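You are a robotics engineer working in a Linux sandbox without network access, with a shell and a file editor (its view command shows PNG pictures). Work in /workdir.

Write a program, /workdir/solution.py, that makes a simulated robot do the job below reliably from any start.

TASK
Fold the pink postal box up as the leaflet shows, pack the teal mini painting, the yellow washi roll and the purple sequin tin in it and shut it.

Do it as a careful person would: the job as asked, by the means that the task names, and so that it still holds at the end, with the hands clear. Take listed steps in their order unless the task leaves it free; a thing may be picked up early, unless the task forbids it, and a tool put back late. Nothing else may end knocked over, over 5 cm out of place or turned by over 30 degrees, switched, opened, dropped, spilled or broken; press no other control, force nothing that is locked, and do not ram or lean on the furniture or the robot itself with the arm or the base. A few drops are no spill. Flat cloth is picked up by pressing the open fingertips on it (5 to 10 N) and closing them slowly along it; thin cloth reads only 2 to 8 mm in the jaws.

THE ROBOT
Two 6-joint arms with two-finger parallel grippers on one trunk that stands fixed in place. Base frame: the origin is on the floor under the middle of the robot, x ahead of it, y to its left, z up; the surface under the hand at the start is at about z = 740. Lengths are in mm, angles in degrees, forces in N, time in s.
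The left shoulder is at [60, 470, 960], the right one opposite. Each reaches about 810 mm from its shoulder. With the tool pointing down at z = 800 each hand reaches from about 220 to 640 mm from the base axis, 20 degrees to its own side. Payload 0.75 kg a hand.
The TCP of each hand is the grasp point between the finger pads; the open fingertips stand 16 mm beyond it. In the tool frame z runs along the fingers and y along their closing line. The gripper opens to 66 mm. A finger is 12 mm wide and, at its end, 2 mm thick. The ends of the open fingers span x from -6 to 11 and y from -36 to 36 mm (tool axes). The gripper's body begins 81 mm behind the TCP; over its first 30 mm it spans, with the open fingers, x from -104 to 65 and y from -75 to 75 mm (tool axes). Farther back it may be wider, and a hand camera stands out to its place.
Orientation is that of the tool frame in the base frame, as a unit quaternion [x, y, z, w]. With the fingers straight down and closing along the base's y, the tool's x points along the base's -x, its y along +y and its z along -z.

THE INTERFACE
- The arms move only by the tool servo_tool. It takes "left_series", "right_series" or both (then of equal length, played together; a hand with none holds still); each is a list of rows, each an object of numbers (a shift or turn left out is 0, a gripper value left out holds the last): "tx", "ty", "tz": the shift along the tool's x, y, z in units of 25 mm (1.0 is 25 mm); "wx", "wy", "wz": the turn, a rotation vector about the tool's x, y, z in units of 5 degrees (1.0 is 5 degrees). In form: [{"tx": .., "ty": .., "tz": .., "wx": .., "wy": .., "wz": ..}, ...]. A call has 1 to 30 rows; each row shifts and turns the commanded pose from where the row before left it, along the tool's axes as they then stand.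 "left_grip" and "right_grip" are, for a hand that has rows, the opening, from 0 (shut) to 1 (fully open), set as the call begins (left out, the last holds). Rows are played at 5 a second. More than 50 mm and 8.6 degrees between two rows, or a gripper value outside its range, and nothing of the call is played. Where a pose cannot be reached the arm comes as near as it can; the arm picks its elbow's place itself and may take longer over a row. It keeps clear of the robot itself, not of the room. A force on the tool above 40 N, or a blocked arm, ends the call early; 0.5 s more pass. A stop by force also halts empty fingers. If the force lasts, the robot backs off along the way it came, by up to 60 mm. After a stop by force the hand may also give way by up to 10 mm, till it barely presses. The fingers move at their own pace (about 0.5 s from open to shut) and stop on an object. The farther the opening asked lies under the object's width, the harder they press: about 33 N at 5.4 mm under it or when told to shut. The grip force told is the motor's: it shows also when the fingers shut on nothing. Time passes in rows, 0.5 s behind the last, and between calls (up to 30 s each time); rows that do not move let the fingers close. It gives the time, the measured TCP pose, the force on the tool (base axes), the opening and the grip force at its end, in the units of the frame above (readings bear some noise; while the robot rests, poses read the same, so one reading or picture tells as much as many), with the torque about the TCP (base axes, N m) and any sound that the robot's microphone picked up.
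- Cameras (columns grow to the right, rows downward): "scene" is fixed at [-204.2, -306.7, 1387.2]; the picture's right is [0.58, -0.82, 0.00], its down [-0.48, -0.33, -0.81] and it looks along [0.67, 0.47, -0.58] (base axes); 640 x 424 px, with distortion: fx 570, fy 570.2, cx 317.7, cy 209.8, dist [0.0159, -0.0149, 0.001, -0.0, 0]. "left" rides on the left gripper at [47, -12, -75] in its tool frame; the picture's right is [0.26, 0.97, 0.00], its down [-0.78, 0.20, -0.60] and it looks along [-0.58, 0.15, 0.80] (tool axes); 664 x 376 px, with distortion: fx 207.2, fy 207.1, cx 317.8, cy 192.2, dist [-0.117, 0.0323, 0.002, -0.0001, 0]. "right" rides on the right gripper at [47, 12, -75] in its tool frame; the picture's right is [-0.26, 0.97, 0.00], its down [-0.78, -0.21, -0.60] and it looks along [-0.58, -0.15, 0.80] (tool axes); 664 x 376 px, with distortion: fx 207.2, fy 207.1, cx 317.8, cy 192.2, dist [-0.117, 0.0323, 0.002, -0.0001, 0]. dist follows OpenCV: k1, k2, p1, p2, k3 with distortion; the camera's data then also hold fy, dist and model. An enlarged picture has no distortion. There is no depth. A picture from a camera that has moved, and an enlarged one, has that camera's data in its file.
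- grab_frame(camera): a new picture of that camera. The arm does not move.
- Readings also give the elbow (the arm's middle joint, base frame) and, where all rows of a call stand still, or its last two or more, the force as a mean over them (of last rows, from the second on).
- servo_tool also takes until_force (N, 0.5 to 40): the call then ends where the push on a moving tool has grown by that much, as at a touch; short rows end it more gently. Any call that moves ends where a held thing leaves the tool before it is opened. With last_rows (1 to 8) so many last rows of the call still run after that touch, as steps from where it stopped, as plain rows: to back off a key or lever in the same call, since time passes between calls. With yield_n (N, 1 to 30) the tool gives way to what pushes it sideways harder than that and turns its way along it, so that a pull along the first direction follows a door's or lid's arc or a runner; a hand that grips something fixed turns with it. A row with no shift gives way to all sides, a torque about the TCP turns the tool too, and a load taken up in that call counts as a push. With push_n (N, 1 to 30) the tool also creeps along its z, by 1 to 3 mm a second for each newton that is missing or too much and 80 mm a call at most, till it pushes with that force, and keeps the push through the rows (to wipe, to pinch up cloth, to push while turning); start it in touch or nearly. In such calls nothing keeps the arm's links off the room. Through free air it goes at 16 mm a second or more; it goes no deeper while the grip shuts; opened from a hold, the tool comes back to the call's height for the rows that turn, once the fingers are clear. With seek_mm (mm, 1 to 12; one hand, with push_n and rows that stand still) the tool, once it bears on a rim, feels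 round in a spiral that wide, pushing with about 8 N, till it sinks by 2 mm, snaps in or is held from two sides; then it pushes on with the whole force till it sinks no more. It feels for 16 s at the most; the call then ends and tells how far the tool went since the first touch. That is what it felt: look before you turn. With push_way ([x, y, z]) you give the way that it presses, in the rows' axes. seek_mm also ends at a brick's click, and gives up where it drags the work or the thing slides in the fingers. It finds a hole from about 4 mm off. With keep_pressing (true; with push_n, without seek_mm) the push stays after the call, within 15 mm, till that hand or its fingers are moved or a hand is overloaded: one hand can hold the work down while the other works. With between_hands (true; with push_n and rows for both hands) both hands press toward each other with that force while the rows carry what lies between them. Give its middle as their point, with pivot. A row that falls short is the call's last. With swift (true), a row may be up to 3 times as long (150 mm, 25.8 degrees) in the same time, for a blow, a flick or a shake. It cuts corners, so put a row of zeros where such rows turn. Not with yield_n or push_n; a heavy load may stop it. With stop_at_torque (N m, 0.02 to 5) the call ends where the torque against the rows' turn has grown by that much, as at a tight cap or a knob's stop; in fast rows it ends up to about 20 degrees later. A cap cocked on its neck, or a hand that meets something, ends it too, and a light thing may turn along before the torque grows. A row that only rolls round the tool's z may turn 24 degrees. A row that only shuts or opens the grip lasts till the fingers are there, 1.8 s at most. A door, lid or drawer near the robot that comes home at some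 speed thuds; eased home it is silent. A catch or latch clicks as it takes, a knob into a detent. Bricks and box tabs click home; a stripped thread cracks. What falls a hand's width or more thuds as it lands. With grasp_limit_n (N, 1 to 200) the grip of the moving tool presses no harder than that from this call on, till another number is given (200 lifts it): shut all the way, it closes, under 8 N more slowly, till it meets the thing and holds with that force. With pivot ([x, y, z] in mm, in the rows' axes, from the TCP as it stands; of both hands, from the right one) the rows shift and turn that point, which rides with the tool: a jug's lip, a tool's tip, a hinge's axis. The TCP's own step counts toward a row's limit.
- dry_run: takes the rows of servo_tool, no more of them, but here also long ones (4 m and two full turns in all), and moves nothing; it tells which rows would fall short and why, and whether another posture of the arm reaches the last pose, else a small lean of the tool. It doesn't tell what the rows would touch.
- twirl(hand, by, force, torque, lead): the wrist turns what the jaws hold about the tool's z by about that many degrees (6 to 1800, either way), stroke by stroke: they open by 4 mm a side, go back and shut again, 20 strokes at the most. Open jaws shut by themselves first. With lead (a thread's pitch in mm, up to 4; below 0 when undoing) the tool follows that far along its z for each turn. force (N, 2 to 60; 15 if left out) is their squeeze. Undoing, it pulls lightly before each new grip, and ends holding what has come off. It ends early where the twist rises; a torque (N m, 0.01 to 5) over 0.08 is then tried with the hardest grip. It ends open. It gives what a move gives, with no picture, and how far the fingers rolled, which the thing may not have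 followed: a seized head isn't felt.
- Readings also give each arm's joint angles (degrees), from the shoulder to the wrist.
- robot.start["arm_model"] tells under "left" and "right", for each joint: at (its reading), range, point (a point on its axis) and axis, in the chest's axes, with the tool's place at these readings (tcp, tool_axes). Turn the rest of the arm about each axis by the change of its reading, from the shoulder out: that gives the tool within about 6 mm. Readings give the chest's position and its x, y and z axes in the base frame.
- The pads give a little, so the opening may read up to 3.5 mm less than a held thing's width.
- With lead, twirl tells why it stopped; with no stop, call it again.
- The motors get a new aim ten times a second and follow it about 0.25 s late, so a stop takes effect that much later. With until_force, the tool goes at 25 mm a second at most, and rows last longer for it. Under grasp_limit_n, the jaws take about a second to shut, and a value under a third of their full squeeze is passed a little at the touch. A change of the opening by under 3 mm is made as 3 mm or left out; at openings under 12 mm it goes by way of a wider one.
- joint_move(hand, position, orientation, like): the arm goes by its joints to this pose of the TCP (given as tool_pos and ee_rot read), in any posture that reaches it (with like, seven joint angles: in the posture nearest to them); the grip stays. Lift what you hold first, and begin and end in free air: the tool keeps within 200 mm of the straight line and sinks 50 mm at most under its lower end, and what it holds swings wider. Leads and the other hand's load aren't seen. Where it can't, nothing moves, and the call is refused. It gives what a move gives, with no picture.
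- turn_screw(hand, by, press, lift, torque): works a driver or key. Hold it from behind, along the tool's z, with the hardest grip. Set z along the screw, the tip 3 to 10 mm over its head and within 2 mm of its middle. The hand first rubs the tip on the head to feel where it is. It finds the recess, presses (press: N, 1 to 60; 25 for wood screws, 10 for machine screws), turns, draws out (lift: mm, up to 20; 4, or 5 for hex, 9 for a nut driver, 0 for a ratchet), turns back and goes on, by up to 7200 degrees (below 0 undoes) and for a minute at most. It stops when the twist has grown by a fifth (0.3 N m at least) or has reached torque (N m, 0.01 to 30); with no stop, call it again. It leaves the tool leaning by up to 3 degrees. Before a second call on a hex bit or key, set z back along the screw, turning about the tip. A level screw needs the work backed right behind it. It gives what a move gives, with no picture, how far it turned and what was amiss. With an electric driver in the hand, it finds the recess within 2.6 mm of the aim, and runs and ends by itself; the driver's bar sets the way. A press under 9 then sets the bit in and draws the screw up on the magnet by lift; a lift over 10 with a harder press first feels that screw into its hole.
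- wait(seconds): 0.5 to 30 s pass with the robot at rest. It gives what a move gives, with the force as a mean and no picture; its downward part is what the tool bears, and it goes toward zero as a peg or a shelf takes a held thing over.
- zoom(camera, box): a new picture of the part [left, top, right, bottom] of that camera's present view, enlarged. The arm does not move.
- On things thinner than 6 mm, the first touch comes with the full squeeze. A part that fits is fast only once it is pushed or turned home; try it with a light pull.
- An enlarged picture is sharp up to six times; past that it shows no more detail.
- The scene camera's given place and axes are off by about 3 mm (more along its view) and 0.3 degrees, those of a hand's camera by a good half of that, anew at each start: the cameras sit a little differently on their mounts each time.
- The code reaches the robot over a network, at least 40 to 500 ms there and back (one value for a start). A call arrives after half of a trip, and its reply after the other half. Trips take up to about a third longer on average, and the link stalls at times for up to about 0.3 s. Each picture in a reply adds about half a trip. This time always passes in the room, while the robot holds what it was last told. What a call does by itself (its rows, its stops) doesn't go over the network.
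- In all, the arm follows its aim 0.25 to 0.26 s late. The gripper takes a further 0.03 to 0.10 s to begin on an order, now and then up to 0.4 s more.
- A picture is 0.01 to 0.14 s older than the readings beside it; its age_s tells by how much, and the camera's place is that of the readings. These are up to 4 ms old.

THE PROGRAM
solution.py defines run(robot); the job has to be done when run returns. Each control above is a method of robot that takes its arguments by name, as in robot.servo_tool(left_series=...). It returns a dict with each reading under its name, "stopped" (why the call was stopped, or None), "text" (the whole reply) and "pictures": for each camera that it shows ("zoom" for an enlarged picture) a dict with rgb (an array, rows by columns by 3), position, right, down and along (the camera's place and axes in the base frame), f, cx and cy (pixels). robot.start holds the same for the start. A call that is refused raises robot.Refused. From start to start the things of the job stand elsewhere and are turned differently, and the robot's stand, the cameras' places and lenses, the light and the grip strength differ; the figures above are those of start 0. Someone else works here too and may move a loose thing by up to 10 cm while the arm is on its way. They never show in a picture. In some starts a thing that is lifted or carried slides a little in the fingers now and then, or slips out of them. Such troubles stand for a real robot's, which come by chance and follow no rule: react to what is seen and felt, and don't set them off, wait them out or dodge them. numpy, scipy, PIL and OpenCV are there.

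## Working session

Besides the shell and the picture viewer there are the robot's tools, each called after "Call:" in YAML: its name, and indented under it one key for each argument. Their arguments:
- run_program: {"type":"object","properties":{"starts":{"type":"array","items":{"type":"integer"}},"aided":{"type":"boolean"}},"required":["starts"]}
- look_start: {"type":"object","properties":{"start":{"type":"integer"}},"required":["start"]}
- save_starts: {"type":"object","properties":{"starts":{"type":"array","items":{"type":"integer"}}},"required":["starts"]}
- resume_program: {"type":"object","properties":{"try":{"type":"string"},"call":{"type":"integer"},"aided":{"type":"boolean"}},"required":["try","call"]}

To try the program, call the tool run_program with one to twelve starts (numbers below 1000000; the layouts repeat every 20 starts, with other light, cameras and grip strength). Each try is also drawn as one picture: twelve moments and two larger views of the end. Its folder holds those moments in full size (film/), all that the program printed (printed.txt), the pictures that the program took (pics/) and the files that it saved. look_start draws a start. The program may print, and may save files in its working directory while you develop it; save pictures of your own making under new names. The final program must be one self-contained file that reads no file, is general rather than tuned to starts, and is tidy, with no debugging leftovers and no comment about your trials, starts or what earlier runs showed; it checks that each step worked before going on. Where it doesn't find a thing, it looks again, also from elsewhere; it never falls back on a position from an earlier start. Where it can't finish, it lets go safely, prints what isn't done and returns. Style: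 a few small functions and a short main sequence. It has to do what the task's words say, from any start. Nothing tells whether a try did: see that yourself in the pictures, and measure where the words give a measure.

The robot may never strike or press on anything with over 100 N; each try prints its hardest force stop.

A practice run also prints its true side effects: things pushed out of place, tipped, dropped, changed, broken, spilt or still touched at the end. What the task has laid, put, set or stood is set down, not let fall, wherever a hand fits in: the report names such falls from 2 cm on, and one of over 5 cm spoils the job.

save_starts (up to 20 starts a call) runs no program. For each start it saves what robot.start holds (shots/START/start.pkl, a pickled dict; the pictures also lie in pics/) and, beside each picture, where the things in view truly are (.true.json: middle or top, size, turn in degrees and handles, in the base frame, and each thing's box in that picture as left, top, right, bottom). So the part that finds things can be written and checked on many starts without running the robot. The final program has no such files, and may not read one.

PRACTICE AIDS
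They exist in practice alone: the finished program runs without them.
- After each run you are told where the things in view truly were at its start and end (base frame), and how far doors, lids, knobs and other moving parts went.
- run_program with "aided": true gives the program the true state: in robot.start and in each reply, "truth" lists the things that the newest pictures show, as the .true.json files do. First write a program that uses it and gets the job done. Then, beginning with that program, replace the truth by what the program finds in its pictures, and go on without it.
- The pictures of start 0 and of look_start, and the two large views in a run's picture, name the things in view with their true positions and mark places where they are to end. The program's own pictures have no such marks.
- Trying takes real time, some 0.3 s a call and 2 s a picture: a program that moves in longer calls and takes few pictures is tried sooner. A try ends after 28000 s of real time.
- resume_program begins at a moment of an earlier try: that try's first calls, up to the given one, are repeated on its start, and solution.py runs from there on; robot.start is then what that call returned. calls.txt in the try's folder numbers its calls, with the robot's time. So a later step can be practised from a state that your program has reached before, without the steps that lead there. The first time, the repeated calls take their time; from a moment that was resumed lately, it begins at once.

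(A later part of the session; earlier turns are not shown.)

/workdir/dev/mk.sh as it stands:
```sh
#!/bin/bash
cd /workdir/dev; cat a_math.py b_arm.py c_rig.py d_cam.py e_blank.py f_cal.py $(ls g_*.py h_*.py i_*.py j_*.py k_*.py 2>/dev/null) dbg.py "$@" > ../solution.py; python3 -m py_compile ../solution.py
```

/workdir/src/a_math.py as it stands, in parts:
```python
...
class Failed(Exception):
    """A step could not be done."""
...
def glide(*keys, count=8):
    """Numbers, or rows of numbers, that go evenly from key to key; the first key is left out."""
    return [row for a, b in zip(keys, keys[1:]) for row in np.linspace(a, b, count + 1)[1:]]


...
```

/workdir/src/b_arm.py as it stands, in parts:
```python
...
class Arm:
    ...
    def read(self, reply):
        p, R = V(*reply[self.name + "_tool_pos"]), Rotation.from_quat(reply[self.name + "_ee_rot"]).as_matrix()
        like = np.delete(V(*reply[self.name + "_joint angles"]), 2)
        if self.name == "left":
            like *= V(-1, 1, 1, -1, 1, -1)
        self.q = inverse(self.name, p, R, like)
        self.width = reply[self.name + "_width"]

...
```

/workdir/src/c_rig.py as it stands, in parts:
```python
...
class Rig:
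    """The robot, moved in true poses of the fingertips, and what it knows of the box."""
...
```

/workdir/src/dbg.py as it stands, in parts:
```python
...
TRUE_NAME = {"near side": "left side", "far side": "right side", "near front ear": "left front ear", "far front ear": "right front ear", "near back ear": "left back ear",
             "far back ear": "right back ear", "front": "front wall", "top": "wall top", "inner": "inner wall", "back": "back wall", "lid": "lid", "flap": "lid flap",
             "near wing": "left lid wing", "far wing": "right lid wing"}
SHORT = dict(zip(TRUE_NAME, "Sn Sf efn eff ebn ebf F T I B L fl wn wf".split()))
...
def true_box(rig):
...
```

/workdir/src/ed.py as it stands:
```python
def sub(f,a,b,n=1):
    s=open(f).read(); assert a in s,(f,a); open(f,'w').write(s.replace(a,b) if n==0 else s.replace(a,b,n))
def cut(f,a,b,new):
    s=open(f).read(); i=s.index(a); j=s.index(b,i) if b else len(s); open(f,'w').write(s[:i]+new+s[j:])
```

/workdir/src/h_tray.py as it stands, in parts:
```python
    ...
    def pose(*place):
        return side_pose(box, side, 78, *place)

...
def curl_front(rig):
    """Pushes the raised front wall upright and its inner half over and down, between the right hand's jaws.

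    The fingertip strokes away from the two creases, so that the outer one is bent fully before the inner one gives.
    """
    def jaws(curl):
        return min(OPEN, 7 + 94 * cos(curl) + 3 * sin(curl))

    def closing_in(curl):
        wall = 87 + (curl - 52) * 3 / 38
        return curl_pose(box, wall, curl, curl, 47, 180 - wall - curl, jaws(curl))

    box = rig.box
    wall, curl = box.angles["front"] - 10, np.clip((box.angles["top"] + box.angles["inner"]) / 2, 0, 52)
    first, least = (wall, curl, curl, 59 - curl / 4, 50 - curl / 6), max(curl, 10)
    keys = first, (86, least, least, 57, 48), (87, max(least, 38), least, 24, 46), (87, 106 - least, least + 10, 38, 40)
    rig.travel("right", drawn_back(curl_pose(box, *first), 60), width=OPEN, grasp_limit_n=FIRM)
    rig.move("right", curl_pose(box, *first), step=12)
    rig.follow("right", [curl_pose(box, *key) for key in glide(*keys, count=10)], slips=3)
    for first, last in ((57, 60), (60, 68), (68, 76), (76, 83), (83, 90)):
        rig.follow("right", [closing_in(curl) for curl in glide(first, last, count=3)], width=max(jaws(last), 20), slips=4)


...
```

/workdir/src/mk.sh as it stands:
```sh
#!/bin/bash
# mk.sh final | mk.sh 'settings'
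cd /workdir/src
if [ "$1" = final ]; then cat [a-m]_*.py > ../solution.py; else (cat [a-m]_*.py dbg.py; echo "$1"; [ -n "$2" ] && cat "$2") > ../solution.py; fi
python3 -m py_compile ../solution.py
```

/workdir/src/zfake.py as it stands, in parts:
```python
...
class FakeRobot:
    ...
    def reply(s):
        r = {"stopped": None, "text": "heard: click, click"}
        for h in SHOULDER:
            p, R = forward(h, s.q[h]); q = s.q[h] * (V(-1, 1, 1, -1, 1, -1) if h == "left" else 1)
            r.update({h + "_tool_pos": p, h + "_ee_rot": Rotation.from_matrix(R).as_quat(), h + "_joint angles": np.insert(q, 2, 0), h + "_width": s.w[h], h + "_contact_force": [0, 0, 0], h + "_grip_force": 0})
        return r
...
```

```bash
cd /workdir/src && NOITEM=1 ./lg 081_start2 10 40 | sed -n 7,30p; echo; NOITEM=1 ./lg 080_start16 19 70; echo; NOITEM=1 ./lg 078_start1 19 50
```

```text
[218] roll_front:1152 L w2.0 f13,-7,15 | Sf=88
[219] curl_front:1106 R w66.0 f3,-1,5 | I=1
[220] curl_front:1107 R w66.0 f-10,-5,6
[221] curl_front:1108 R w66.0 f-10,-12,10 | Sn=87 efn=97 eff=90 F=90 T=69 I=37
[222] curl_front:1110 R w57.6 f-8,-11,5 e3,-1,3 | efn=94 T=75
[223] curl_front:1110 R w45.2 f-10,-14,6 e3,1,4 | Sn=89 T=87 I=42
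[224] curl_front:1110 R w31.2 f3,3,3 e3,1,5 | box=398,68,749,-1,0 efn=92 T=92 I=57 STOP 3 held
[225] curl_front:1110 L w2.0 f9,-5,11 R w31.2 f-12,-18,7 e3,1,4
[226] curl_front:1110 R w22.4 f-7,-15,5 e3,3,5 | box=399,70,749,-1,0 efn=90 T=95 I=67
[227] curl_front:1110 R w21.6 f-6,-11,4 e3,8,9
[228] latch_front:1130 R w33.2 f-2,-2,9 e-0,7,9
[229] latch_front:1131 R w8.0 f7,14,0 | box=398,67,749,0,0 T=70 I=110
[230] latch_front:1138 R w13.6 f1,1,-9 e-4,-1,-12
[231] latch_front:1139 R w9.2 f-1,2,17 e-4,-0,-4 | T=80 I=100 heard: click, click
[232] latch_front:1141 R w12.8 f-0,4,11 e-2,-1,-4
[233] latch_front:1142 R w24.0 f-2,3,-4 e-2,-1,-4 | Sn=91
[234] latch_front:1143 R w24.0 f9,17,-4 e-1,-1,-8
[235] release_far_side:1009 L w2.0 f-14,9,3 e-1,1,-3
[236] release_far_side:1010 L w20.0 f-15,8,2
[237] release_far_side:1011 L w20.0 f16,-9,-6 e-2,1,-5
[238] roll_front:1160 R w24.0 f0,-0,-7 e-1,0,-7
[239] roll_front:1160
[240] roll_front:1160 R w24.0 f1,1,-7
[247]   LOOK [398.8  66.9  -0. ] err [-0.6  0.6 -0.2] F=88(-2)

STEP 19 shut_lid call 431 clock 1050.5
[435]   LOOK [399.2 221.3  -0.8] err [-0.7 -1.5 -0.3] B=17(+0) L=-2(-1) fl=68(-2) efn=83(-6) eff=82(-7)
[436] shut_lid:1296 R w59.4 f-8,-10,4
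[437] shut_lid:1296 R w59.4 f-13,-18,8
[438] shut_lid:1296 R w59.4 f6,9,14
[439] tuck_ears:1207 L w49.5 f2,0,5
[440] tuck_ears:1208 L w49.5 f-1,-1,-8 | ebn=96
[441] raise_lid:1286 L w0.0 f-8,-4,6
[442] raise_lid:1286 L w0.0 f-12,-7,20 | box=406,231,749,-1,0
[443] push_lid:1273 L w0.0 f-7,6,7 e4,4,-2 | B=90
[444] raise_lid:1289
[445] push_lid:1273 L w0.0 f-1,3,-8 | box=406,231,751,-1,1 L=46
[446] push_lid:1273 L w66.0 f-9,10,-1 e0,1,-3 | box=406,231,749,-1,0 I=97 L=50
[447] push_lid:1273 L w59.8 f-8,8,-0 | fl=76
[448] push_lid:1273 L w53.0 f-17,15,25 e1,2,12 | T=84 I=95 L=61 fl=102
[449] shut_lid:1303 R w59.4 f13,15,-9 e-2,-1,-5 | T=87 I=92
[450] push_lid:1273 L w65.3 f0,-1,2 e11,13,39 | box=415,218,749,-1,0 T=91 I=88 L=63 fl=100 STOP 13 force
FAILED [450] step 19 shut_lid:1304/push_lid:1273 STOP 13 force
```

```bash
cd /workdir/src && cat > x2.py <<'EOF'
_f = Rig.follow
def follow(self, hand, poses, **o):
    names = [f.name for f in traceback.extract_stack()]
    if "curl_front" in names and "travel" not in names and "move" not in names:
        for i in range(0, len(poses), 2):
            _f(self, hand, poses[i:i + 2], **o); T = self.robot.T
            tb = true_box(self); p, R = self.pose(hand); tip = p + R[:, 1] * self.arms[hand].width / 2
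            sh, RR = tb.frames["inner"]; l = (tip - sh) @ RR
            print(i, " ".join("%s=%.1f" % (SHORT[k], T[TRUE_NAME[k]]["now"]) for k in ("near side", "far side", "near front ear", "far front ear", "front", "top", "inner")), "reach %.1f off %.1f" % (-143.5 - l[1], l[2]), self.reply["right_contact_force"], T["box"]["tilt"])
    else: _f(self, hand, poses, **o)
Rig.follow = follow
def latch_front(rig): raise Failed("enough")
EOF
./mk.sh 'UNTIL=11; TRIES=1' x2.py; grep -oE "Sn=[0-9]+" /workdir/runs/080_start2/log.txt | head -12 | tr '\n' ' '; for r in 079_start5 079_start9 080_start13 080_start16 080_start19; do echo; echo $r; awk '/^STEP 10/{exit} {print}' /workdir/runs/$r/log.txt | grep -oE "Sn=[0-9]+ " | tail -1;  NOITEM=1 ./lg $r 10 | grep curl_front | cut -d'|' -f2 | tr '\n' ';'; done
```

```text
Sn=54 Sn=26 Sn=25 Sn=28 Sn=79 Sn=81 Sn=77 Sn=62 Sn=61 Sn=143 Sn=146 Sn=87 
079_start5
Sn=85 
[207] curl_front:1089 R w65.9 f4,1,4 e-1,-1,-5;[208] curl_front:1090 R w65.9 f-8,-7,6; efn=96 eff=90 F=90 T=63 I=22; I=45; Sn=87 efn=94 T=66 I=65; box=369,126,749,-1,0 I=83 STOP 3 held; efn=92; efn=90 T=68 I=99 STOP 3 held;[215] curl_front:1094 L w2.0 f9,-2,14 R w20.4 f-10,-21,4; I=105;
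079_start9
Sn=85 
[210] curl_front:1089 R w66.0 f3,-0,5;[211] curl_front:1090 R w66.0 f-9,-6,5; efn=94 eff=90 F=88 T=68 I=24; F=90 T=64 I=52; I=69; Sn=87 efn=90 I=87; T=66 I=100 STOP 3 held;[217] curl_front:1094 L w2.0 f13,-8,13 R w20.6 f-8,-14,5; I=105;
080_start13
Sn=85 
[226] curl_front:1104 R w65.9 f2,0,4;; efn=97 eff=90 F=90 T=71 I=16; I=40; Sn=88 efn=93 eff=92 T=82 I=46 STOP 3 held; T=85; efn=90 eff=90 T=89 I=58 STOP 3 held; box=398,79,749,-1,0 I=63; I=75 STOP 3 held;[235] curl_front:1109 L w2.0 f-1,3,12 R w19.5 f-10,-18,6 e2,1,5; box=397,77,749,-1,0;
080_start16
Sn=85 
[213] curl_front:1104 R w66.0 f4,0,5;[214] curl_front:1105 R w66.0 f-11,-8,6; efn=95 eff=90 F=89 T=78 I=14; Sn=89 efn=93 T=86 I=25; efn=91 T=96 I=31; I=49 STOP 3 held;[219] curl_front:1109 L w2.2 f10,-6,14 R w32.1 f4,4,8 e3,3,6; I=64; I=67;
080_start19
Sn=87 
[222] curl_front:1104 R w66.0 f3,-0,5 e-1,-1,-5;[223] curl_front:1105 R w66.0 f-8,-6,6; efn=97 eff=95 F=90 T=73 I=14; T=71 I=37 STOP 3 held; I=40; box=395,91,750,-1,0 efn=93 T=74 I=58 STOP 3 held; Sf=88 eff=92; T=76 I=75 STOP 3 held; efn=91; eff=90 T=78 I=88 STOP 3 held;[232] curl_front:1109 L w1.9 f7,-0,12 e0,2,-3 R w20.1 f-8,-18,5; I=92;
```

Call:
resume_program:
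  try: "080_start2"
  call: 208
  aided: true

```text
start 2: the program ran to its end; ended at 562 s after 43 calls; force stops 0; side effects: order box inner is still touched; order box right side is still touched; picture: runs/082_start2/film.png
truly, at the start (base frame, mm): pink postal box middle [464.0, 196.0, 749.0], turned 0.0 degrees; teal mini painting middle [567.0, -118.0, 756.0], turned -128.0 degrees; pink postal box inside top [464.0, 198.0, 751.0], turned 0.0 degrees; yellow washi roll middle [578.0, 19.0, 756.0], turned -15.0 degrees; purple sequin tin middle [459.0, -77.0, 756.0], turned -126.0 degrees; pink postal box left side middle [357.0, 196.0, 749.0], turned to -0.0 degrees (shut 90.0, open 0.0); pink postal box left back ear middle [357.0, 288.0, 749.0], turned to 0.0 degrees (shut 90.0, open 0.0); parcel project board middle [449.0, 203.0, 744.0], turned -90.0 degrees; pink postal box left front ear middle [358.0, 103.0, 749.0], turned to -0.0 degrees (shut 90.0, open 0.0); pink postal box back wall middle [463.0, 298.0, 749.0], turned to -0.0 degrees (shut 90.0, open 0.0); pink postal box front wall middle [464.0, 94.0, 749.0], turned to -0.0 degrees (shut 90.0, open 0.0); pink postal box inner wall middle [464.0, 18.0, 749.0], turned to 0.0 degrees (shut 90.0, open 0.0); pink postal box wall top middle [464.0, 56.0, 749.0], turned to 0.0 degrees (shut 90.0, open 0.0); pink postal box left lid wing middle [371.0, 397.0, 749.0], turned to 0.0 degrees (shut 90.0, open 0.0); pink postal box right side middle [570.0, 196.0, 749.0], turned to -0.0 degrees (shut 90.0, open 0.0); pink postal box lid middle [463.0, 394.0, 749.0], turned to -0.0 degrees (shut 90.0, open 0.0)
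truly, at the end (base frame, mm): pink postal box middle [396.0, 70.0, 749.0], turned -1.0 degrees; teal mini painting middle [567.0, -118.0, 756.0], turned -128.0 degrees; pink postal box inside top [396.0, 71.0, 751.0], turned -1.0 degrees; yellow washi roll middle [580.0, 19.0, 756.0], turned -16.0 degrees; purple sequin tin middle [459.0, -78.0, 756.0], turned -126.0 degrees; pink postal box inner wall middle [395.0, 17.0, 786.0], turned to 83.8 degrees (shut 90.0, open 0.0); pink postal box front wall middle [395.0, 3.0, 785.0], turned to 89.2 degrees (shut 90.0, open 0.0); pink postal box wall top middle [395.0, 6.0, 820.0], turned to 83.6 degrees (shut 90.0, open 0.0); pink postal box right side middle [468.0, 68.0, 785.0], turned to 89.0 degrees (shut 90.0, open 0.0); pink postal box right back ear middle [440.0, 132.0, 785.0], turned to 90.2 degrees (shut 90.0, open 0.0); pink postal box left side middle [324.0, 71.0, 785.0], turned to 88.8 degrees (shut 90.0, open 0.0); pink postal box back wall middle [398.0, 171.0, 749.0], turned to 0.0 degrees (shut 90.0, open 0.0); parcel project board middle [449.0, 202.0, 744.0], turned -90.0 degrees; pink postal box left back ear middle [355.0, 133.0, 785.0], turned to 90.4 degrees (shut 90.0, open 0.0); pink postal box right lid wing middle [492.0, 269.0, 750.0], turned to 0.6 degrees (shut 90.0, open 0.0); pink postal box lid middle [400.0, 268.0, 749.0], turned to -0.0 degrees (shut 90.0, open 0.0)
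truly, parts that move: pink postal box left side turns from 90 (shut) to 0 (open) degrees: -0 at the start, -0 to 88.8 on the way, 88.8 at the end; pink postal box left back ear turns from 90 (shut) to 0 (open) degrees: 0 at the start, 0 to 90.4 on the way, 90.4 at the end; pink postal box left front ear turns from 90 (shut) to 0 (open) degrees: -0 at the start, -0 to 97.6 on the way, 89.5 at the end; pink postal box back wall turns from 90 (shut) to 0 (open) degrees: -0 at the start, -0.3 to -0 on the way, 0 at the end; pink postal box front wall turns from 90 (shut) to 0 (open) degrees: -0 at the start, -0 to 90.4 on the way, 89.2 at the end; pink postal box inner wall turns from 90 (shut) to 0 (open) degrees: 0 at the start, 0 to 83.8 on the way, 83.8 at the end; pink postal box wall top turns from 90 (shut) to 0 (open) degrees: 0 at the start, 0 to 84 on the way, 83.6 at the end; pink postal box left lid wing turns from 90 (shut) to 0 (open) degrees: 0 at the start, 0 to 0.3 on the way, 0.3 at the end
eff=84.2 F=44.7 T=1.0 I=1.1 reach 57.1 off -4.4 [-1.4, -1.9, -7.8] 0
2 Sn=84.1 Sf=87.4 efn=83.8 eff=86.0 F=56.7 T=1.0 I=1.1 reach 55.1 off -2.2 [0.7, -1.7, -8.6] 0
4 Sn=83.4 Sf=87.4 efn=86.0 eff=87.5 F=69.5 T=1.7 I=1.4 reach 54.4 off -1.0 [-10.2, -8.8, 3.6] 0
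6 Sn=83.2 Sf=87.4 efn=87.9 eff=88.6 F=80.4 T=2.8 I=2.4 reach 55.0 off -0.2 [-9.5, -9.7, 3.3] 0
8 Sn=83.2 Sf=87.5 efn=90.2 eff=89.9 F=90.3 T=5.3 I=4.6 reach 53.6 off 0.5 [-9.5, -9.9, 3.3] 0
10 Sn=83.2 Sf=87.5 efn=90.6 eff=90.0 F=90.4 T=8.9 I=7.8 reach 47.6 off 1.0 [-9.4, -10.8, 3.4] 0
12 Sn=83.2 Sf=87.5 efn=90.7 eff=90.1 F=90.4 T=11.0 I=9.5 reach 42.3 off 1.2 [-8.3, -8.8, 5.4] 0
14 Sn=83.2 Sf=87.5 efn=91.1 eff=90.1 F=90.4 T=15.3 I=13.0 reach 37.1 off 1.8 [-10.7, -11.3, 5.9] 0
16 Sn=83.2 Sf=87.5 efn=91.4 eff=90.1 F=90.4 T=20.0 I=13.2 reach 33.1 off 1.7 [2.1, 0.0, 7.3] 0
18 Sn=83.2 Sf=87.5 efn=91.5 eff=90.1 F=90.4 T=22.0 I=12.8 reach 28.2 off 1.9 [3.0, 0.9, 9.0] 0
20 Sn=83.2 Sf=87.5 efn=92.5 eff=90.1 F=90.4 T=32.7 I=12.7 reach 26.4 off 2.0 [-10.0, -11.3, 8.2] 0
22 Sn=83.5 Sf=87.5 efn=94.6 eff=90.1 F=90.4 T=49.1 I=12.7 reach 26.8 off 2.0 [-10.8, -11.5, 7.0] 0
24 Sn=84.6 Sf=87.8 efn=97.1 eff=90.1 F=90.4 T=64.1 I=15.0 reach 28.4 off 1.6 [-10.7, -13.0, 7.9] 0
26 Sn=85.4 Sf=88.1 efn=97.6 eff=90.1 F=90.4 T=68.5 I=22.4 reach 31.7 off 1.4 [-9.3, -13.5, 9.2] 0
28 Sn=85.6 Sf=88.1 efn=96.4 eff=90.2 F=90.4 T=62.6 I=42.8 reach 35.4 off 1.0 [-6.0, -8.8, 10.0] 0
0 Sn=86.3 Sf=88.0 efn=94.0 eff=90.4 F=90.0 T=66.9 I=46.9 reach 43.2 off 0.2 [-9.5, -12.7, 5.1] 0
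2 Sn=86.4 Sf=88.0 efn=94.0 eff=90.5 F=90.0 T=67.6 I=47.2 reach 43.3 off 0.7 [-7.1, -9.9, 4.9] 0
0 Sn=87.3 Sf=88.3 efn=93.4 eff=90.0 F=90.3 T=70.3 I=61.5 reach 41.0 off -0.0 [-10.0, -14.5, 5.6] 0
2 Sn=87.4 Sf=88.8 efn=93.3 eff=90.0 F=90.3 T=71.6 I=61.5 reach 42.0 off -0.2 [-9.6, -14.3, 5.3] 0
0 Sn=88.1 Sf=88.7 efn=92.0 eff=89.7 F=90.1 T=75.9 I=74.0 reach 41.9 off -0.6 [-7.4, -11.5, 7.3] 0
2 Sn=88.2 Sf=88.7 efn=91.7 eff=89.6 F=89.9 T=77.8 I=73.7 reach 43.7 off -1.0 [-10.1, -15.6, 6.0] 0
0 Sn=88.7 Sf=88.9 efn=89.6 eff=89.5 F=89.1 T=82.9 I=83.1 reach 44.1 off -0.8 [-10.4, -17.4, 5.8] 0
2 Sn=88.7 Sf=89.0 efn=89.6 eff=89.6 F=89.2 T=83.8 I=83.1 reach 44.5 off -0.7 [-9.0, -15.0, 5.3] 0
0 Sn=88.7 Sf=89.0 efn=89.6 eff=89.6 F=89.2 T=84.0 I=83.2 reach 44.5 off -1.0 [-6.1, -11.1, 3.4] 0
2 Sn=88.8 Sf=89.0 efn=89.5 eff=89.6 F=89.2 T=83.7 I=83.5 reach 44.3 off -0.7 [-5.3, -11.1, 3.1] 0
FAILED [248] step 10 roll_front:1158/latch_front:1659 enough
steps 10:208 END call 251 real 68 s
```

```bash
cd /workdir/src && cat > /tmp/e1.py <<'EOF'
exec(open('ed.py').read())
sub('h_tray.py','''    keys = first, (86, least, least, 57, 48), (87, max(least, 38), least, 24, 46), (87, 106 - least, least + 10, 38, 40)
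''','''    keys = (first, (86, least, least, 57, 48), (88, max(least, 50), least, 16, 44), (89, 108 - least, least + 14, 16, 36),
            (88, 57, 57, 47, 36))
''')
sub('h_tray.py',"The fingertip strokes away from the two creases, so that the outer one is bent fully before the inner one gives.","The fingertip presses close to the two creases, so that the outer one is bent fully before the inner one gives.")
EOF
python3 /tmp/e1.py; sed -i 's/print(i, " ".join/T["wall top"]["now"] > 8 and print(i, " ".join/' x2.py; ./mk.sh 'UNTIL=11; TRIES=1' x2.py
```

```text
(no output)
```

Call:
resume_program:
  try: "080_start2"
  call: 208
  aided: true

```text
start 2: the program ran to its end; ended at 567 s after 47 calls; force stops 0; side effects: order box front is still touched; order box inner is still touched; order box right side is still touched; picture: runs/083_start2/film.png
truly, at the start (base frame, mm): pink postal box middle [464.0, 196.0, 749.0], turned 0.0 degrees; teal mini painting middle [567.0, -118.0, 756.0], turned -128.0 degrees; pink postal box inside top [464.0, 198.0, 751.0], turned 0.0 degrees; yellow washi roll middle [578.0, 19.0, 756.0], turned -15.0 degrees; purple sequin tin middle [459.0, -77.0, 756.0], turned -126.0 degrees; pink postal box left side middle [357.0, 196.0, 749.0], turned to -0.0 degrees (shut 90.0, open 0.0); pink postal box left back ear middle [357.0, 288.0, 749.0], turned to 0.0 degrees (shut 90.0, open 0.0); parcel project board middle [449.0, 203.0, 744.0], turned -90.0 degrees; pink postal box left front ear middle [358.0, 103.0, 749.0], turned to -0.0 degrees (shut 90.0, open 0.0); pink postal box back wall middle [463.0, 298.0, 749.0], turned to -0.0 degrees (shut 90.0, open 0.0); pink postal box front wall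 middle [464.0, 94.0, 749.0], turned to -0.0 degrees (shut 90.0, open 0.0); pink postal box inner wall middle [464.0, 18.0, 749.0], turned to 0.0 degrees (shut 90.0, open 0.0); pink postal box wall top middle [464.0, 56.0, 749.0], turned to 0.0 degrees (shut 90.0, open 0.0); pink postal box left lid wing middle [371.0, 397.0, 749.0], turned to 0.0 degrees (shut 90.0, open 0.0); pink postal box right side middle [570.0, 196.0, 749.0], turned to -0.0 degrees (shut 90.0, open 0.0); pink postal box lid middle [463.0, 394.0, 749.0], turned to -0.0 degrees (shut 90.0, open 0.0)
truly, at the end (base frame, mm): pink postal box middle [398.0, 69.0, 749.0], turned -1.0 degrees; teal mini painting middle [567.0, -118.0, 756.0], turned -128.0 degrees; pink postal box inside top [398.0, 71.0, 751.0], turned -1.0 degrees; yellow washi roll middle [580.0, 19.0, 756.0], turned -16.0 degrees; purple sequin tin middle [459.0, -78.0, 756.0], turned -126.0 degrees; pink postal box inner wall middle [397.0, 19.0, 786.0], turned to 70.9 degrees (shut 90.0, open 0.0); pink postal box front wall middle [397.0, 2.0, 785.0], turned to 89.2 degrees (shut 90.0, open 0.0); pink postal box wall top middle [397.0, 5.0, 819.0], turned to 92.8 degrees (shut 90.0, open 0.0); pink postal box right side middle [470.0, 67.0, 785.0], turned to 89.5 degrees (shut 90.0, open 0.0); pink postal box right back ear middle [442.0, 131.0, 785.0], turned to 90.2 degrees (shut 90.0, open 0.0); pink postal box left side middle [326.0, 71.0, 785.0], turned to 89.7 degrees (shut 90.0, open 0.0); pink postal box back wall middle [400.0, 171.0, 749.0], turned to 0.0 degrees (shut 90.0, open 0.0); pink postal box left back ear middle [357.0, 133.0, 785.0], turned to 90.4 degrees (shut 90.0, open 0.0); parcel project board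 middle [449.0, 202.0, 744.0], turned -90.0 degrees; pink postal box right lid wing middle [495.0, 268.0, 750.0], turned to 0.6 degrees (shut 90.0, open 0.0); pink postal box lid middle [403.0, 267.0, 749.0], turned to -0.0 degrees (shut 90.0, open 0.0)
truly, parts that move: pink postal box left side turns from 90 (shut) to 0 (open) degrees: -0 at the start, -0 to 89.7 on the way, 89.7 at the end; pink postal box left back ear turns from 90 (shut) to 0 (open) degrees: 0 at the start, 0 to 90.4 on the way, 90.4 at the end; pink postal box left front ear turns from 90 (shut) to 0 (open) degrees: -0 at the start, -0 to 97.9 on the way, 89.6 at the end; pink postal box back wall turns from 90 (shut) to 0 (open) degrees: -0 at the start, -0.3 to -0 on the way, 0 at the end; pink postal box front wall turns from 90 (shut) to 0 (open) degrees: -0 at the start, -0 to 90.5 on the way, 89.2 at the end; pink postal box inner wall turns from 90 (shut) to 0 (open) degrees: 0 at the start, 0 to 70.9 on the way, 70.9 at the end; pink postal box wall top turns from 90 (shut) to 0 (open) degrees: 0 at the start, 0 to 93.9 on the way, 92.8 at the end; pink postal box left lid wing turns from 90 (shut) to 0 (open) degrees: 0 at the start, 0 to 0.3 on the way, 0.3 at the end
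10.4 I=9.0 reach 44.5 off 0.9 [-10.3, -11.9, 3.7] 0
12 Sn=83.2 Sf=87.9 efn=91.0 eff=90.1 F=90.4 T=13.8 I=12.1 reach 40.4 off 1.3 [-10.1, -11.1, 5.6] 0
14 Sn=83.2 Sf=87.9 efn=91.5 eff=90.1 F=90.4 T=21.4 I=13.6 reach 30.3 off 1.5 [-7.7, -8.6, 7.7] 0
16 Sn=83.2 Sf=87.9 efn=92.2 eff=90.1 F=90.4 T=29.1 I=13.2 reach 26.3 off 1.8 [-2.2, -3.8, 8.8] 0
18 Sn=83.2 Sf=88.0 efn=92.6 eff=90.1 F=90.4 T=33.3 I=12.1 reach 20.5 off 1.9 [2.5, 0.1, 8.0] 0
20 Sn=83.3 Sf=88.0 efn=93.4 eff=90.1 F=90.4 T=40.1 I=11.9 reach 18.1 off 2.0 [-10.9, -11.0, 8.8] 0
22 Sn=83.6 Sf=88.0 efn=95.0 eff=90.1 F=90.4 T=51.3 I=11.9 reach 18.6 off 1.7 [-6.8, -6.7, 7.8] 0
24 Sn=84.3 Sf=88.0 efn=96.6 eff=90.0 F=90.3 T=61.6 I=11.9 reach 18.7 off 1.5 [-8.7, -9.1, 9.3] 0
26 Sn=85.0 Sf=88.2 efn=97.6 eff=90.1 F=90.2 T=69.1 I=12.6 reach 18.5 off 1.3 [-8.5, -9.0, 9.3] 0
28 Sn=85.4 Sf=88.3 efn=97.7 eff=90.3 F=90.3 T=69.4 I=20.0 reach 18.6 off 1.4 [-7.2, -7.9, 10.8] 0
30 Sn=85.7 Sf=88.3 efn=97.9 eff=90.5 F=90.5 T=69.4 I=23.6 reach 21.4 off 1.1 [-11.3, -13.5, 11.4] 0
32 Sn=86.1 Sf=88.3 efn=97.7 eff=90.5 F=90.4 T=69.5 I=27.0 reach 24.7 off 1.2 [-9.6, -13.0, 10.4] 0
34 Sn=86.4 Sf=88.3 efn=97.5 eff=90.5 F=90.4 T=69.7 I=29.4 reach 30.5 off 1.0 [-7.4, -10.8, 10.0] 0
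36 Sn=86.6 Sf=88.3 efn=97.3 eff=90.4 F=90.4 T=69.8 I=32.0 reach 36.7 off 0.7 [-9.5, -12.1, 7.1] 0
38 Sn=86.9 Sf=88.3 efn=97.2 eff=90.4 F=90.4 T=70.4 I=32.6 reach 41.4 off 0.8 [-9.9, -11.7, 6.6] 0
0 Sn=87.6 Sf=88.3 efn=93.2 eff=90.6 F=89.8 T=76.2 I=35.2 reach 42.5 off 0.4 [-9.6, -12.5, 5.4] 0
2 Sn=87.7 Sf=88.3 efn=93.3 eff=90.8 F=89.9 T=77.1 I=35.2 reach 42.6 off 0.4 [-9.7, -12.0, 4.2] 0
0 Sn=89.0 Sf=88.9 efn=93.3 eff=91.7 F=90.4 T=87.5 I=39.1 reach 39.1 off -0.1 [-10.4, -13.9, 5.6] 0
2 Sn=89.1 Sf=89.0 efn=92.1 eff=90.9 F=90.0 T=89.5 I=42.9 reach 41.2 off -0.5 [-6.8, -10.3, 6.5] 0
0 Sn=89.4 Sf=89.2 efn=89.5 eff=89.7 F=88.8 T=91.7 I=56.3 reach 41.6 off -0.7 [-10.8, -14.4, 6.2] 0
2 Sn=89.5 Sf=89.3 efn=89.5 eff=89.5 F=88.9 T=91.8 I=58.8 reach 44.6 off -0.8 [-10.3, -14.7, 3.9] 0
0 Sn=89.7 Sf=89.5 efn=89.6 eff=89.9 F=89.2 T=93.9 I=69.5 reach 43.0 off -0.0 [-7.5, -13.0, 3.2] 0
2 Sn=89.7 Sf=89.5 efn=89.6 eff=89.7 F=89.2 T=93.2 I=70.4 reach 42.8 off -0.1 [-9.5, -16.2, 5.9] 0
0 Sn=89.7 Sf=89.5 efn=89.6 eff=89.6 F=89.2 T=92.8 I=70.8 reach 42.8 off -0.5 [-7.7, -11.4, 4.8] 0
2 Sn=89.7 Sf=89.5 efn=89.6 eff=89.6 F=89.2 T=92.8 I=70.9 reach 42.6 off -0.5 [-7.2, -12.2, 5.7] 0
FAILED [252] step 10 roll_front:1159/latch_front:1660 enough
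steps 10:208 END call 255 real 65 s
```

```bash
cd /workdir/src && cat > /tmp/e1.py <<'EOF'
exec(open('ed.py').read())
sub('h_tray.py','''(88, max(least, 50), least, 16, 44), (89, 108 - least, least + 14, 16, 36),
            (88, 57, 57, 47, 36))
''','''(87, max(least, 50), least, 19, 44), (80, 112 - least, least + 8, 19, 36),
            (87, 57, 57, 47, 36))
''')
sub('h_tray.py','''for key in glide(*keys, count=10)], slips=3)''','''for key in glide(*keys, count=10)], press=glide(0, 0, 3, 9, 4, count=10), slips=3)''')
sub('h_tray.py',"so that the outer one is bent fully before the inner one gives.","and draws the wall a little off the sides,\n    so that the outer crease is bent fully before the inner one gives.")
sub('h_tray.py',"two creases, and draws","two creases and draws")
EOF
python3 /tmp/e1.py; ./mk.sh 'UNTIL=11; TRIES=1' x2.py
```

```text
(no output)
```

Call:
resume_program:
  try: "080_start2"
  call: 208
  aided: true

```text
start 2: the program ran to its end; ended at 533 s after 12 calls; force stops 0; side effects: order box right side is still touched; picture: runs/084_start2/film.png
truly, at the start (base frame, mm): pink postal box middle [464.0, 196.0, 749.0], turned 0.0 degrees; teal mini painting middle [567.0, -118.0, 756.0], turned -128.0 degrees; pink postal box inside top [464.0, 198.0, 751.0], turned 0.0 degrees; yellow washi roll middle [578.0, 19.0, 756.0], turned -15.0 degrees; purple sequin tin middle [459.0, -77.0, 756.0], turned -126.0 degrees; pink postal box left side middle [357.0, 196.0, 749.0], turned to -0.0 degrees (shut 90.0, open 0.0); pink postal box left back ear middle [357.0, 288.0, 749.0], turned to 0.0 degrees (shut 90.0, open 0.0); parcel project board middle [449.0, 203.0, 744.0], turned -90.0 degrees; pink postal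 box left front ear middle [358.0, 103.0, 749.0], turned to -0.0 degrees (shut 90.0, open 0.0); pink postal box back wall middle [463.0, 298.0, 749.0], turned to -0.0 degrees (shut 90.0, open 0.0); pink postal box front wall middle [464.0, 94.0, 749.0], turned to -0.0 degrees (shut 90.0, open 0.0); pink postal box inner wall middle [464.0, 18.0, 749.0], turned to 0.0 degrees (shut 90.0, open 0.0); pink postal box wall top middle [464.0, 56.0, 749.0], turned to 0.0 degrees (shut 90.0, open 0.0); pink postal box left lid wing middle [371.0, 397.0, 749.0], turned to 0.0 degrees (shut 90.0, open 0.0); pink postal box right side middle [570.0, 196.0, 749.0], turned to -0.0 degrees (shut 90.0, open 0.0); pink postal box lid middle [463.0, 394.0, 749.0], turned to -0.0 degrees (shut 90.0, open 0.0)
truly, at the end (base frame, mm): pink postal box middle [396.0, 67.0, 749.0], turned -1.0 degrees; teal mini painting middle [567.0, -118.0, 756.0], turned -128.0 degrees; pink postal box inside top [397.0, 68.0, 751.0], turned -1.0 degrees; yellow washi roll middle [580.0, 19.0, 756.0], turned -16.0 degrees; purple sequin tin middle [459.0, -78.0, 756.0], turned -126.0 degrees; pink postal box right side middle [469.0, 66.0, 785.0], turned to 88.2 degrees (shut 90.0, open 0.0); pink postal box right back ear middle [440.0, 129.0, 785.0], turned to 90.2 degrees (shut 90.0, open 0.0); pink postal box inner wall middle [395.0, -81.0, 826.0], turned to 1.1 degrees (shut 90.0, open 0.0); pink postal box wall top middle [395.0, -54.0, 800.0], turned to 1.0 degrees (shut 90.0, open 0.0); pink postal box right front ear middle [439.0, 0.0, 785.0], turned to 84.7 degrees (shut 90.0, open 0.0); pink postal box back wall middle [397.0, 168.0, 749.0], turned to 0.0 degrees (shut 90.0, open 0.0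); parcel project board middle [449.0, 202.0, 744.0], turned -90.0 degrees; pink postal box left back ear middle [352.0, 130.0, 787.0], turned to 90.4 degrees (shut 90.0, open 0.0); pink postal box front wall middle [396.0, -26.0, 773.0], turned to 43.0 degrees (shut 90.0, open 0.0); pink postal box left side middle [322.0, 67.0, 784.0], turned to 84.6 degrees (shut 90.0, open 0.0); pink postal box left front ear middle [350.0, 0.0, 787.0], turned to 82.9 degrees (shut 90.0, open 0.0)
truly, parts that move: pink postal box left side turns from 90 (shut) to 0 (open) degrees: -0 at the start, -0 to 84.6 on the way, 84.6 at the end; pink postal box left back ear turns from 90 (shut) to 0 (open) degrees: 0 at the start, 0 to 90.4 on the way, 90.4 at the end; pink postal box left front ear turns from 90 (shut) to 0 (open) degrees: -0 at the start, -0 to 82.9 on the way, 82.9 at the end; pink postal box back wall turns from 90 (shut) to 0 (open) degrees: -0 at the start, -0.3 to -0 on the way, 0 at the end; pink postal box front wall turns from 90 (shut) to 0 (open) degrees: -0 at the start, -0 to 43 on the way, 43 at the end; pink postal box inner wall turns from 90 (shut) to 0 (open) degrees: 0 at the start, 0 to 1.1 on the way, 1.1 at the end; pink postal box wall top turns from 90 (shut) to 0 (open) degrees: 0 at the start, 0 to 1 on the way, 1 at the end; pink postal box left lid wing turns from 90 (shut) to 0 (open) degrees: 0 at the start, 0 to 0.3 on the way, 0.3 at the end
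resume [(np.float64(0.23), '081_start2', 10), (np.float64(0.23), '082_start2', 10)]
    for pose, force in zip(poses, np.broadcast_to(press, len(poses))):
    return _broadcast_to(array, shape, subok=subok, readonly=True)
    it = np.nditer(
        (array,), flags=['multi_index', 'refs_ok', 'zerosize_ok'] + extras,
        op_flags=['readonly'], itershape=shape, order='C')
ValueError: operands could not be broadcast together with remapped shapes [original->remapped]: (40,)  and requested shape (2,)

steps 10:208 END call 220 real 21 s
```

```bash
cd /workdir/src && sed -i 's/_f(self, hand, poses\[i:i + 2\], \*\*o);/_f(self, hand, poses[i:i + 2], **{**o, "press": np.broadcast_to(o.get("press", 0), len(poses))[i:i + 2]});/' x2.py; ./mk.sh 'UNTIL=11; TRIES=1' x2.py
```

```text
(no output)
```

Call:
resume_program:
  try: "080_start2"
  call: 208
  aided: true

```text
start 2: the program ran to its end; ended at 567 s after 47 calls; force stops 0; side effects: order box inner is still touched; order box right side is still touched; picture: runs/085_start2/film.png
truly, at the start (base frame, mm): pink postal box middle [464.0, 196.0, 749.0], turned 0.0 degrees; teal mini painting middle [567.0, -118.0, 756.0], turned -128.0 degrees; pink postal box inside top [464.0, 198.0, 751.0], turned 0.0 degrees; yellow washi roll middle [578.0, 19.0, 756.0], turned -15.0 degrees; purple sequin tin middle [459.0, -77.0, 756.0], turned -126.0 degrees; pink postal box left side middle [357.0, 196.0, 749.0], turned to -0.0 degrees (shut 90.0, open 0.0); pink postal box left back ear middle [357.0, 288.0, 749.0], turned to 0.0 degrees (shut 90.0, open 0.0); parcel project board middle [449.0, 203.0, 744.0], turned -90.0 degrees; pink postal box left front ear middle [358.0, 103.0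, 749.0], turned to -0.0 degrees (shut 90.0, open 0.0); pink postal box back wall middle [463.0, 298.0, 749.0], turned to -0.0 degrees (shut 90.0, open 0.0); pink postal box front wall middle [464.0, 94.0, 749.0], turned to -0.0 degrees (shut 90.0, open 0.0); pink postal box inner wall middle [464.0, 18.0, 749.0], turned to 0.0 degrees (shut 90.0, open 0.0); pink postal box wall top middle [464.0, 56.0, 749.0], turned to 0.0 degrees (shut 90.0, open 0.0); pink postal box left lid wing middle [371.0, 397.0, 749.0], turned to 0.0 degrees (shut 90.0, open 0.0); pink postal box right side middle [570.0, 196.0, 749.0], turned to -0.0 degrees (shut 90.0, open 0.0); pink postal box lid middle [463.0, 394.0, 749.0], turned to -0.0 degrees (shut 90.0, open 0.0)
truly, at the end (base frame, mm): pink postal box middle [398.0, 69.0, 749.0], turned -1.0 degrees; teal mini painting middle [567.0, -118.0, 756.0], turned -128.0 degrees; pink postal box inside top [398.0, 71.0, 751.0], turned -1.0 degrees; yellow washi roll middle [580.0, 19.0, 756.0], turned -16.0 degrees; purple sequin tin middle [459.0, -78.0, 756.0], turned -126.0 degrees; pink postal box inner wall middle [397.0, 13.0, 789.0], turned to 111.5 degrees (shut 90.0, open 0.0); pink postal box front wall middle [397.0, 2.0, 785.0], turned to 89.7 degrees (shut 90.0, open 0.0); pink postal box wall top middle [397.0, 5.0, 821.0], turned to 59.6 degrees (shut 90.0, open 0.0); pink postal box right front ear middle [440.0, 5.0, 785.0], turned to 89.6 degrees (shut 90.0, open 0.0); pink postal box right side middle [471.0, 68.0, 785.0], turned to 87.9 degrees (shut 90.0, open 0.0); pink postal box right back ear middle [442.0, 131.0, 785.0], turned to 90.2 degrees (shut 90.0, open 0.0); pink postal box left side middle [325.0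, 70.0, 785.0], turned to 87.7 degrees (shut 90.0, open 0.0); pink postal box back wall middle [400.0, 171.0, 749.0], turned to 0.0 degrees (shut 90.0, open 0.0); parcel project board middle [449.0, 202.0, 744.0], turned -90.0 degrees; pink postal box left back ear middle [356.0, 133.0, 786.0], turned to 90.4 degrees (shut 90.0, open 0.0); pink postal box right lid wing middle [494.0, 269.0, 750.0], turned to 0.7 degrees (shut 90.0, open 0.0)
truly, parts that move: pink postal box left side turns from 90 (shut) to 0 (open) degrees: -0 at the start, -0 to 87.7 on the way, 87.7 at the end; pink postal box left back ear turns from 90 (shut) to 0 (open) degrees: 0 at the start, 0 to 90.4 on the way, 90.4 at the end; pink postal box left front ear turns from 90 (shut) to 0 (open) degrees: -0 at the start, -0 to 93.8 on the way, 89.6 at the end; pink postal box back wall turns from 90 (shut) to 0 (open) degrees: -0 at the start, -0.3 to -0 on the way, 0 at the end; pink postal box front wall turns from 90 (shut) to 0 (open) degrees: -0 at the start, -0 to 90.4 on the way, 89.7 at the end; pink postal box inner wall turns from 90 (shut) to 0 (open) degrees: 0 at the start, 0 to 111.5 on the way, 111.5 at the end; pink postal box wall top turns from 90 (shut) to 0 (open) degrees: 0 at the start, 0 to 65.6 on the way, 59.6 at the end; pink postal box left lid wing turns from 90 (shut) to 0 (open) degrees: 0 at the start, 0 to 0.3 on the way, 0.3 at the end
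=90.4 T=10.6 I=9.2 reach 44.2 off 1.0 [-9.7, -11.0, 4.0] 0
12 Sn=83.2 Sf=87.6 efn=91.0 eff=90.0 F=90.4 T=14.3 I=12.6 reach 39.9 off 1.2 [-9.8, -11.3, 5.7] 0
14 Sn=83.2 Sf=87.6 efn=91.5 eff=90.1 F=90.4 T=21.7 I=13.5 reach 30.8 off 1.6 [-1.6, -3.1, 7.5] 0
16 Sn=83.2 Sf=87.6 efn=92.4 eff=90.1 F=90.4 T=31.5 I=13.1 reach 23.9 off 1.7 [-1.2, -2.7, 9.2] 0
18 Sn=83.2 Sf=87.6 efn=93.0 eff=90.0 F=90.4 T=36.7 I=12.5 reach 19.2 off 1.9 [2.7, 1.3, 9.5] 0
20 Sn=83.3 Sf=87.6 efn=93.8 eff=90.0 F=90.3 T=43.6 I=12.2 reach 16.6 off 1.9 [-8.9, -8.6, 10.2] 0
22 Sn=83.5 Sf=87.7 efn=91.2 eff=89.3 F=86.8 T=65.6 I=12.3 reach 16.9 off 1.8 [-7.9, -8.4, 10.6] 0
24 Sn=83.7 Sf=87.7 efn=90.4 eff=89.3 F=86.5 T=64.5 I=24.3 reach 17.3 off 1.7 [1.5, 2.2, 12.4] 0
26 Sn=84.1 Sf=87.7 efn=89.0 eff=89.3 F=86.7 T=54.7 I=56.6 reach 17.3 off 1.4 [1.7, 2.1, 12.4] 0
28 Sn=84.4 Sf=87.7 efn=89.3 eff=89.5 F=88.3 T=47.2 I=85.8 reach 17.7 off 1.0 [7.9, 7.5, 11.8] 0
30 Sn=84.8 Sf=87.7 efn=89.4 eff=89.5 F=88.5 T=48.0 I=89.4 reach 23.7 off 0.7 [-6.4, -7.0, 10.3] 0
32 Sn=85.2 Sf=87.7 efn=89.4 eff=89.5 F=88.5 T=49.4 I=88.4 reach 30.7 off 0.3 [-3.9, -6.0, 6.4] 0
34 Sn=85.5 Sf=87.7 efn=89.3 eff=89.4 F=88.0 T=52.8 I=79.8 reach 35.6 off 0.3 [-6.6, -7.2, 6.8] 0
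36 Sn=85.6 Sf=87.7 efn=89.3 eff=89.4 F=87.5 T=52.6 I=76.0 reach 43.6 off 0.1 [-10.5, -11.6, 4.6] 0
38 Sn=85.6 Sf=87.7 efn=89.2 eff=89.3 F=86.9 T=51.5 I=72.7 reach 49.3 off 0.3 [-11.3, -11.9, 4.4] 0
0 Sn=85.6 Sf=87.8 efn=89.4 eff=89.5 F=88.5 T=49.5 I=73.3 reach 49.0 off 0.4 [-8.5, -11.3, 4.7] 0
2 Sn=85.6 Sf=87.8 efn=89.4 eff=89.5 F=88.5 T=50.0 I=72.9 reach 49.5 off 0.3 [-0.4, -2.4, -5.6] 0
0 Sn=85.9 Sf=87.8 efn=89.4 eff=89.5 F=88.5 T=54.3 I=81.3 reach 46.9 off 0.0 [-8.8, -12.5, 5.6] 0
2 Sn=86.0 Sf=87.8 efn=89.4 eff=89.5 F=88.4 T=55.2 I=81.3 reach 47.3 off -0.3 [-11.3, -14.9, 3.6] 0
0 Sn=86.7 Sf=87.9 efn=92.1 eff=90.0 F=90.3 T=57.0 I=94.3 reach 45.9 off -0.6 [-8.3, -13.2, 7.2] 0
2 Sn=86.8 Sf=87.9 efn=92.0 eff=90.0 F=90.3 T=57.5 I=94.5 reach 47.5 off -0.6 [-13.2, -19.0, 5.8] 0
0 Sn=87.4 Sf=88.0 efn=90.7 eff=89.7 F=90.1 T=59.4 I=105.8 reach 47.4 off -0.6 [-6.2, -12.6, 4.3] 0
2 Sn=87.5 Sf=88.0 efn=89.6 eff=89.6 F=89.4 T=59.7 I=106.2 reach 48.3 off -0.7 [-9.9, -17.9, 4.7] 0
0 Sn=87.6 Sf=87.9 efn=89.6 eff=89.6 F=89.6 T=59.4 I=109.6 reach 49.4 off -0.8 [-9.6, -15.4, 4.2] 0
2 Sn=87.6 Sf=87.9 efn=89.6 eff=89.6 F=89.7 T=59.6 I=111.0 reach 49.3 off -0.9 [-9.5, -15.9, 3.4] 0
FAILED [252] step 10 roll_front:1160/latch_front:1661 enough
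steps 10:208 END call 255 real 66 s
```

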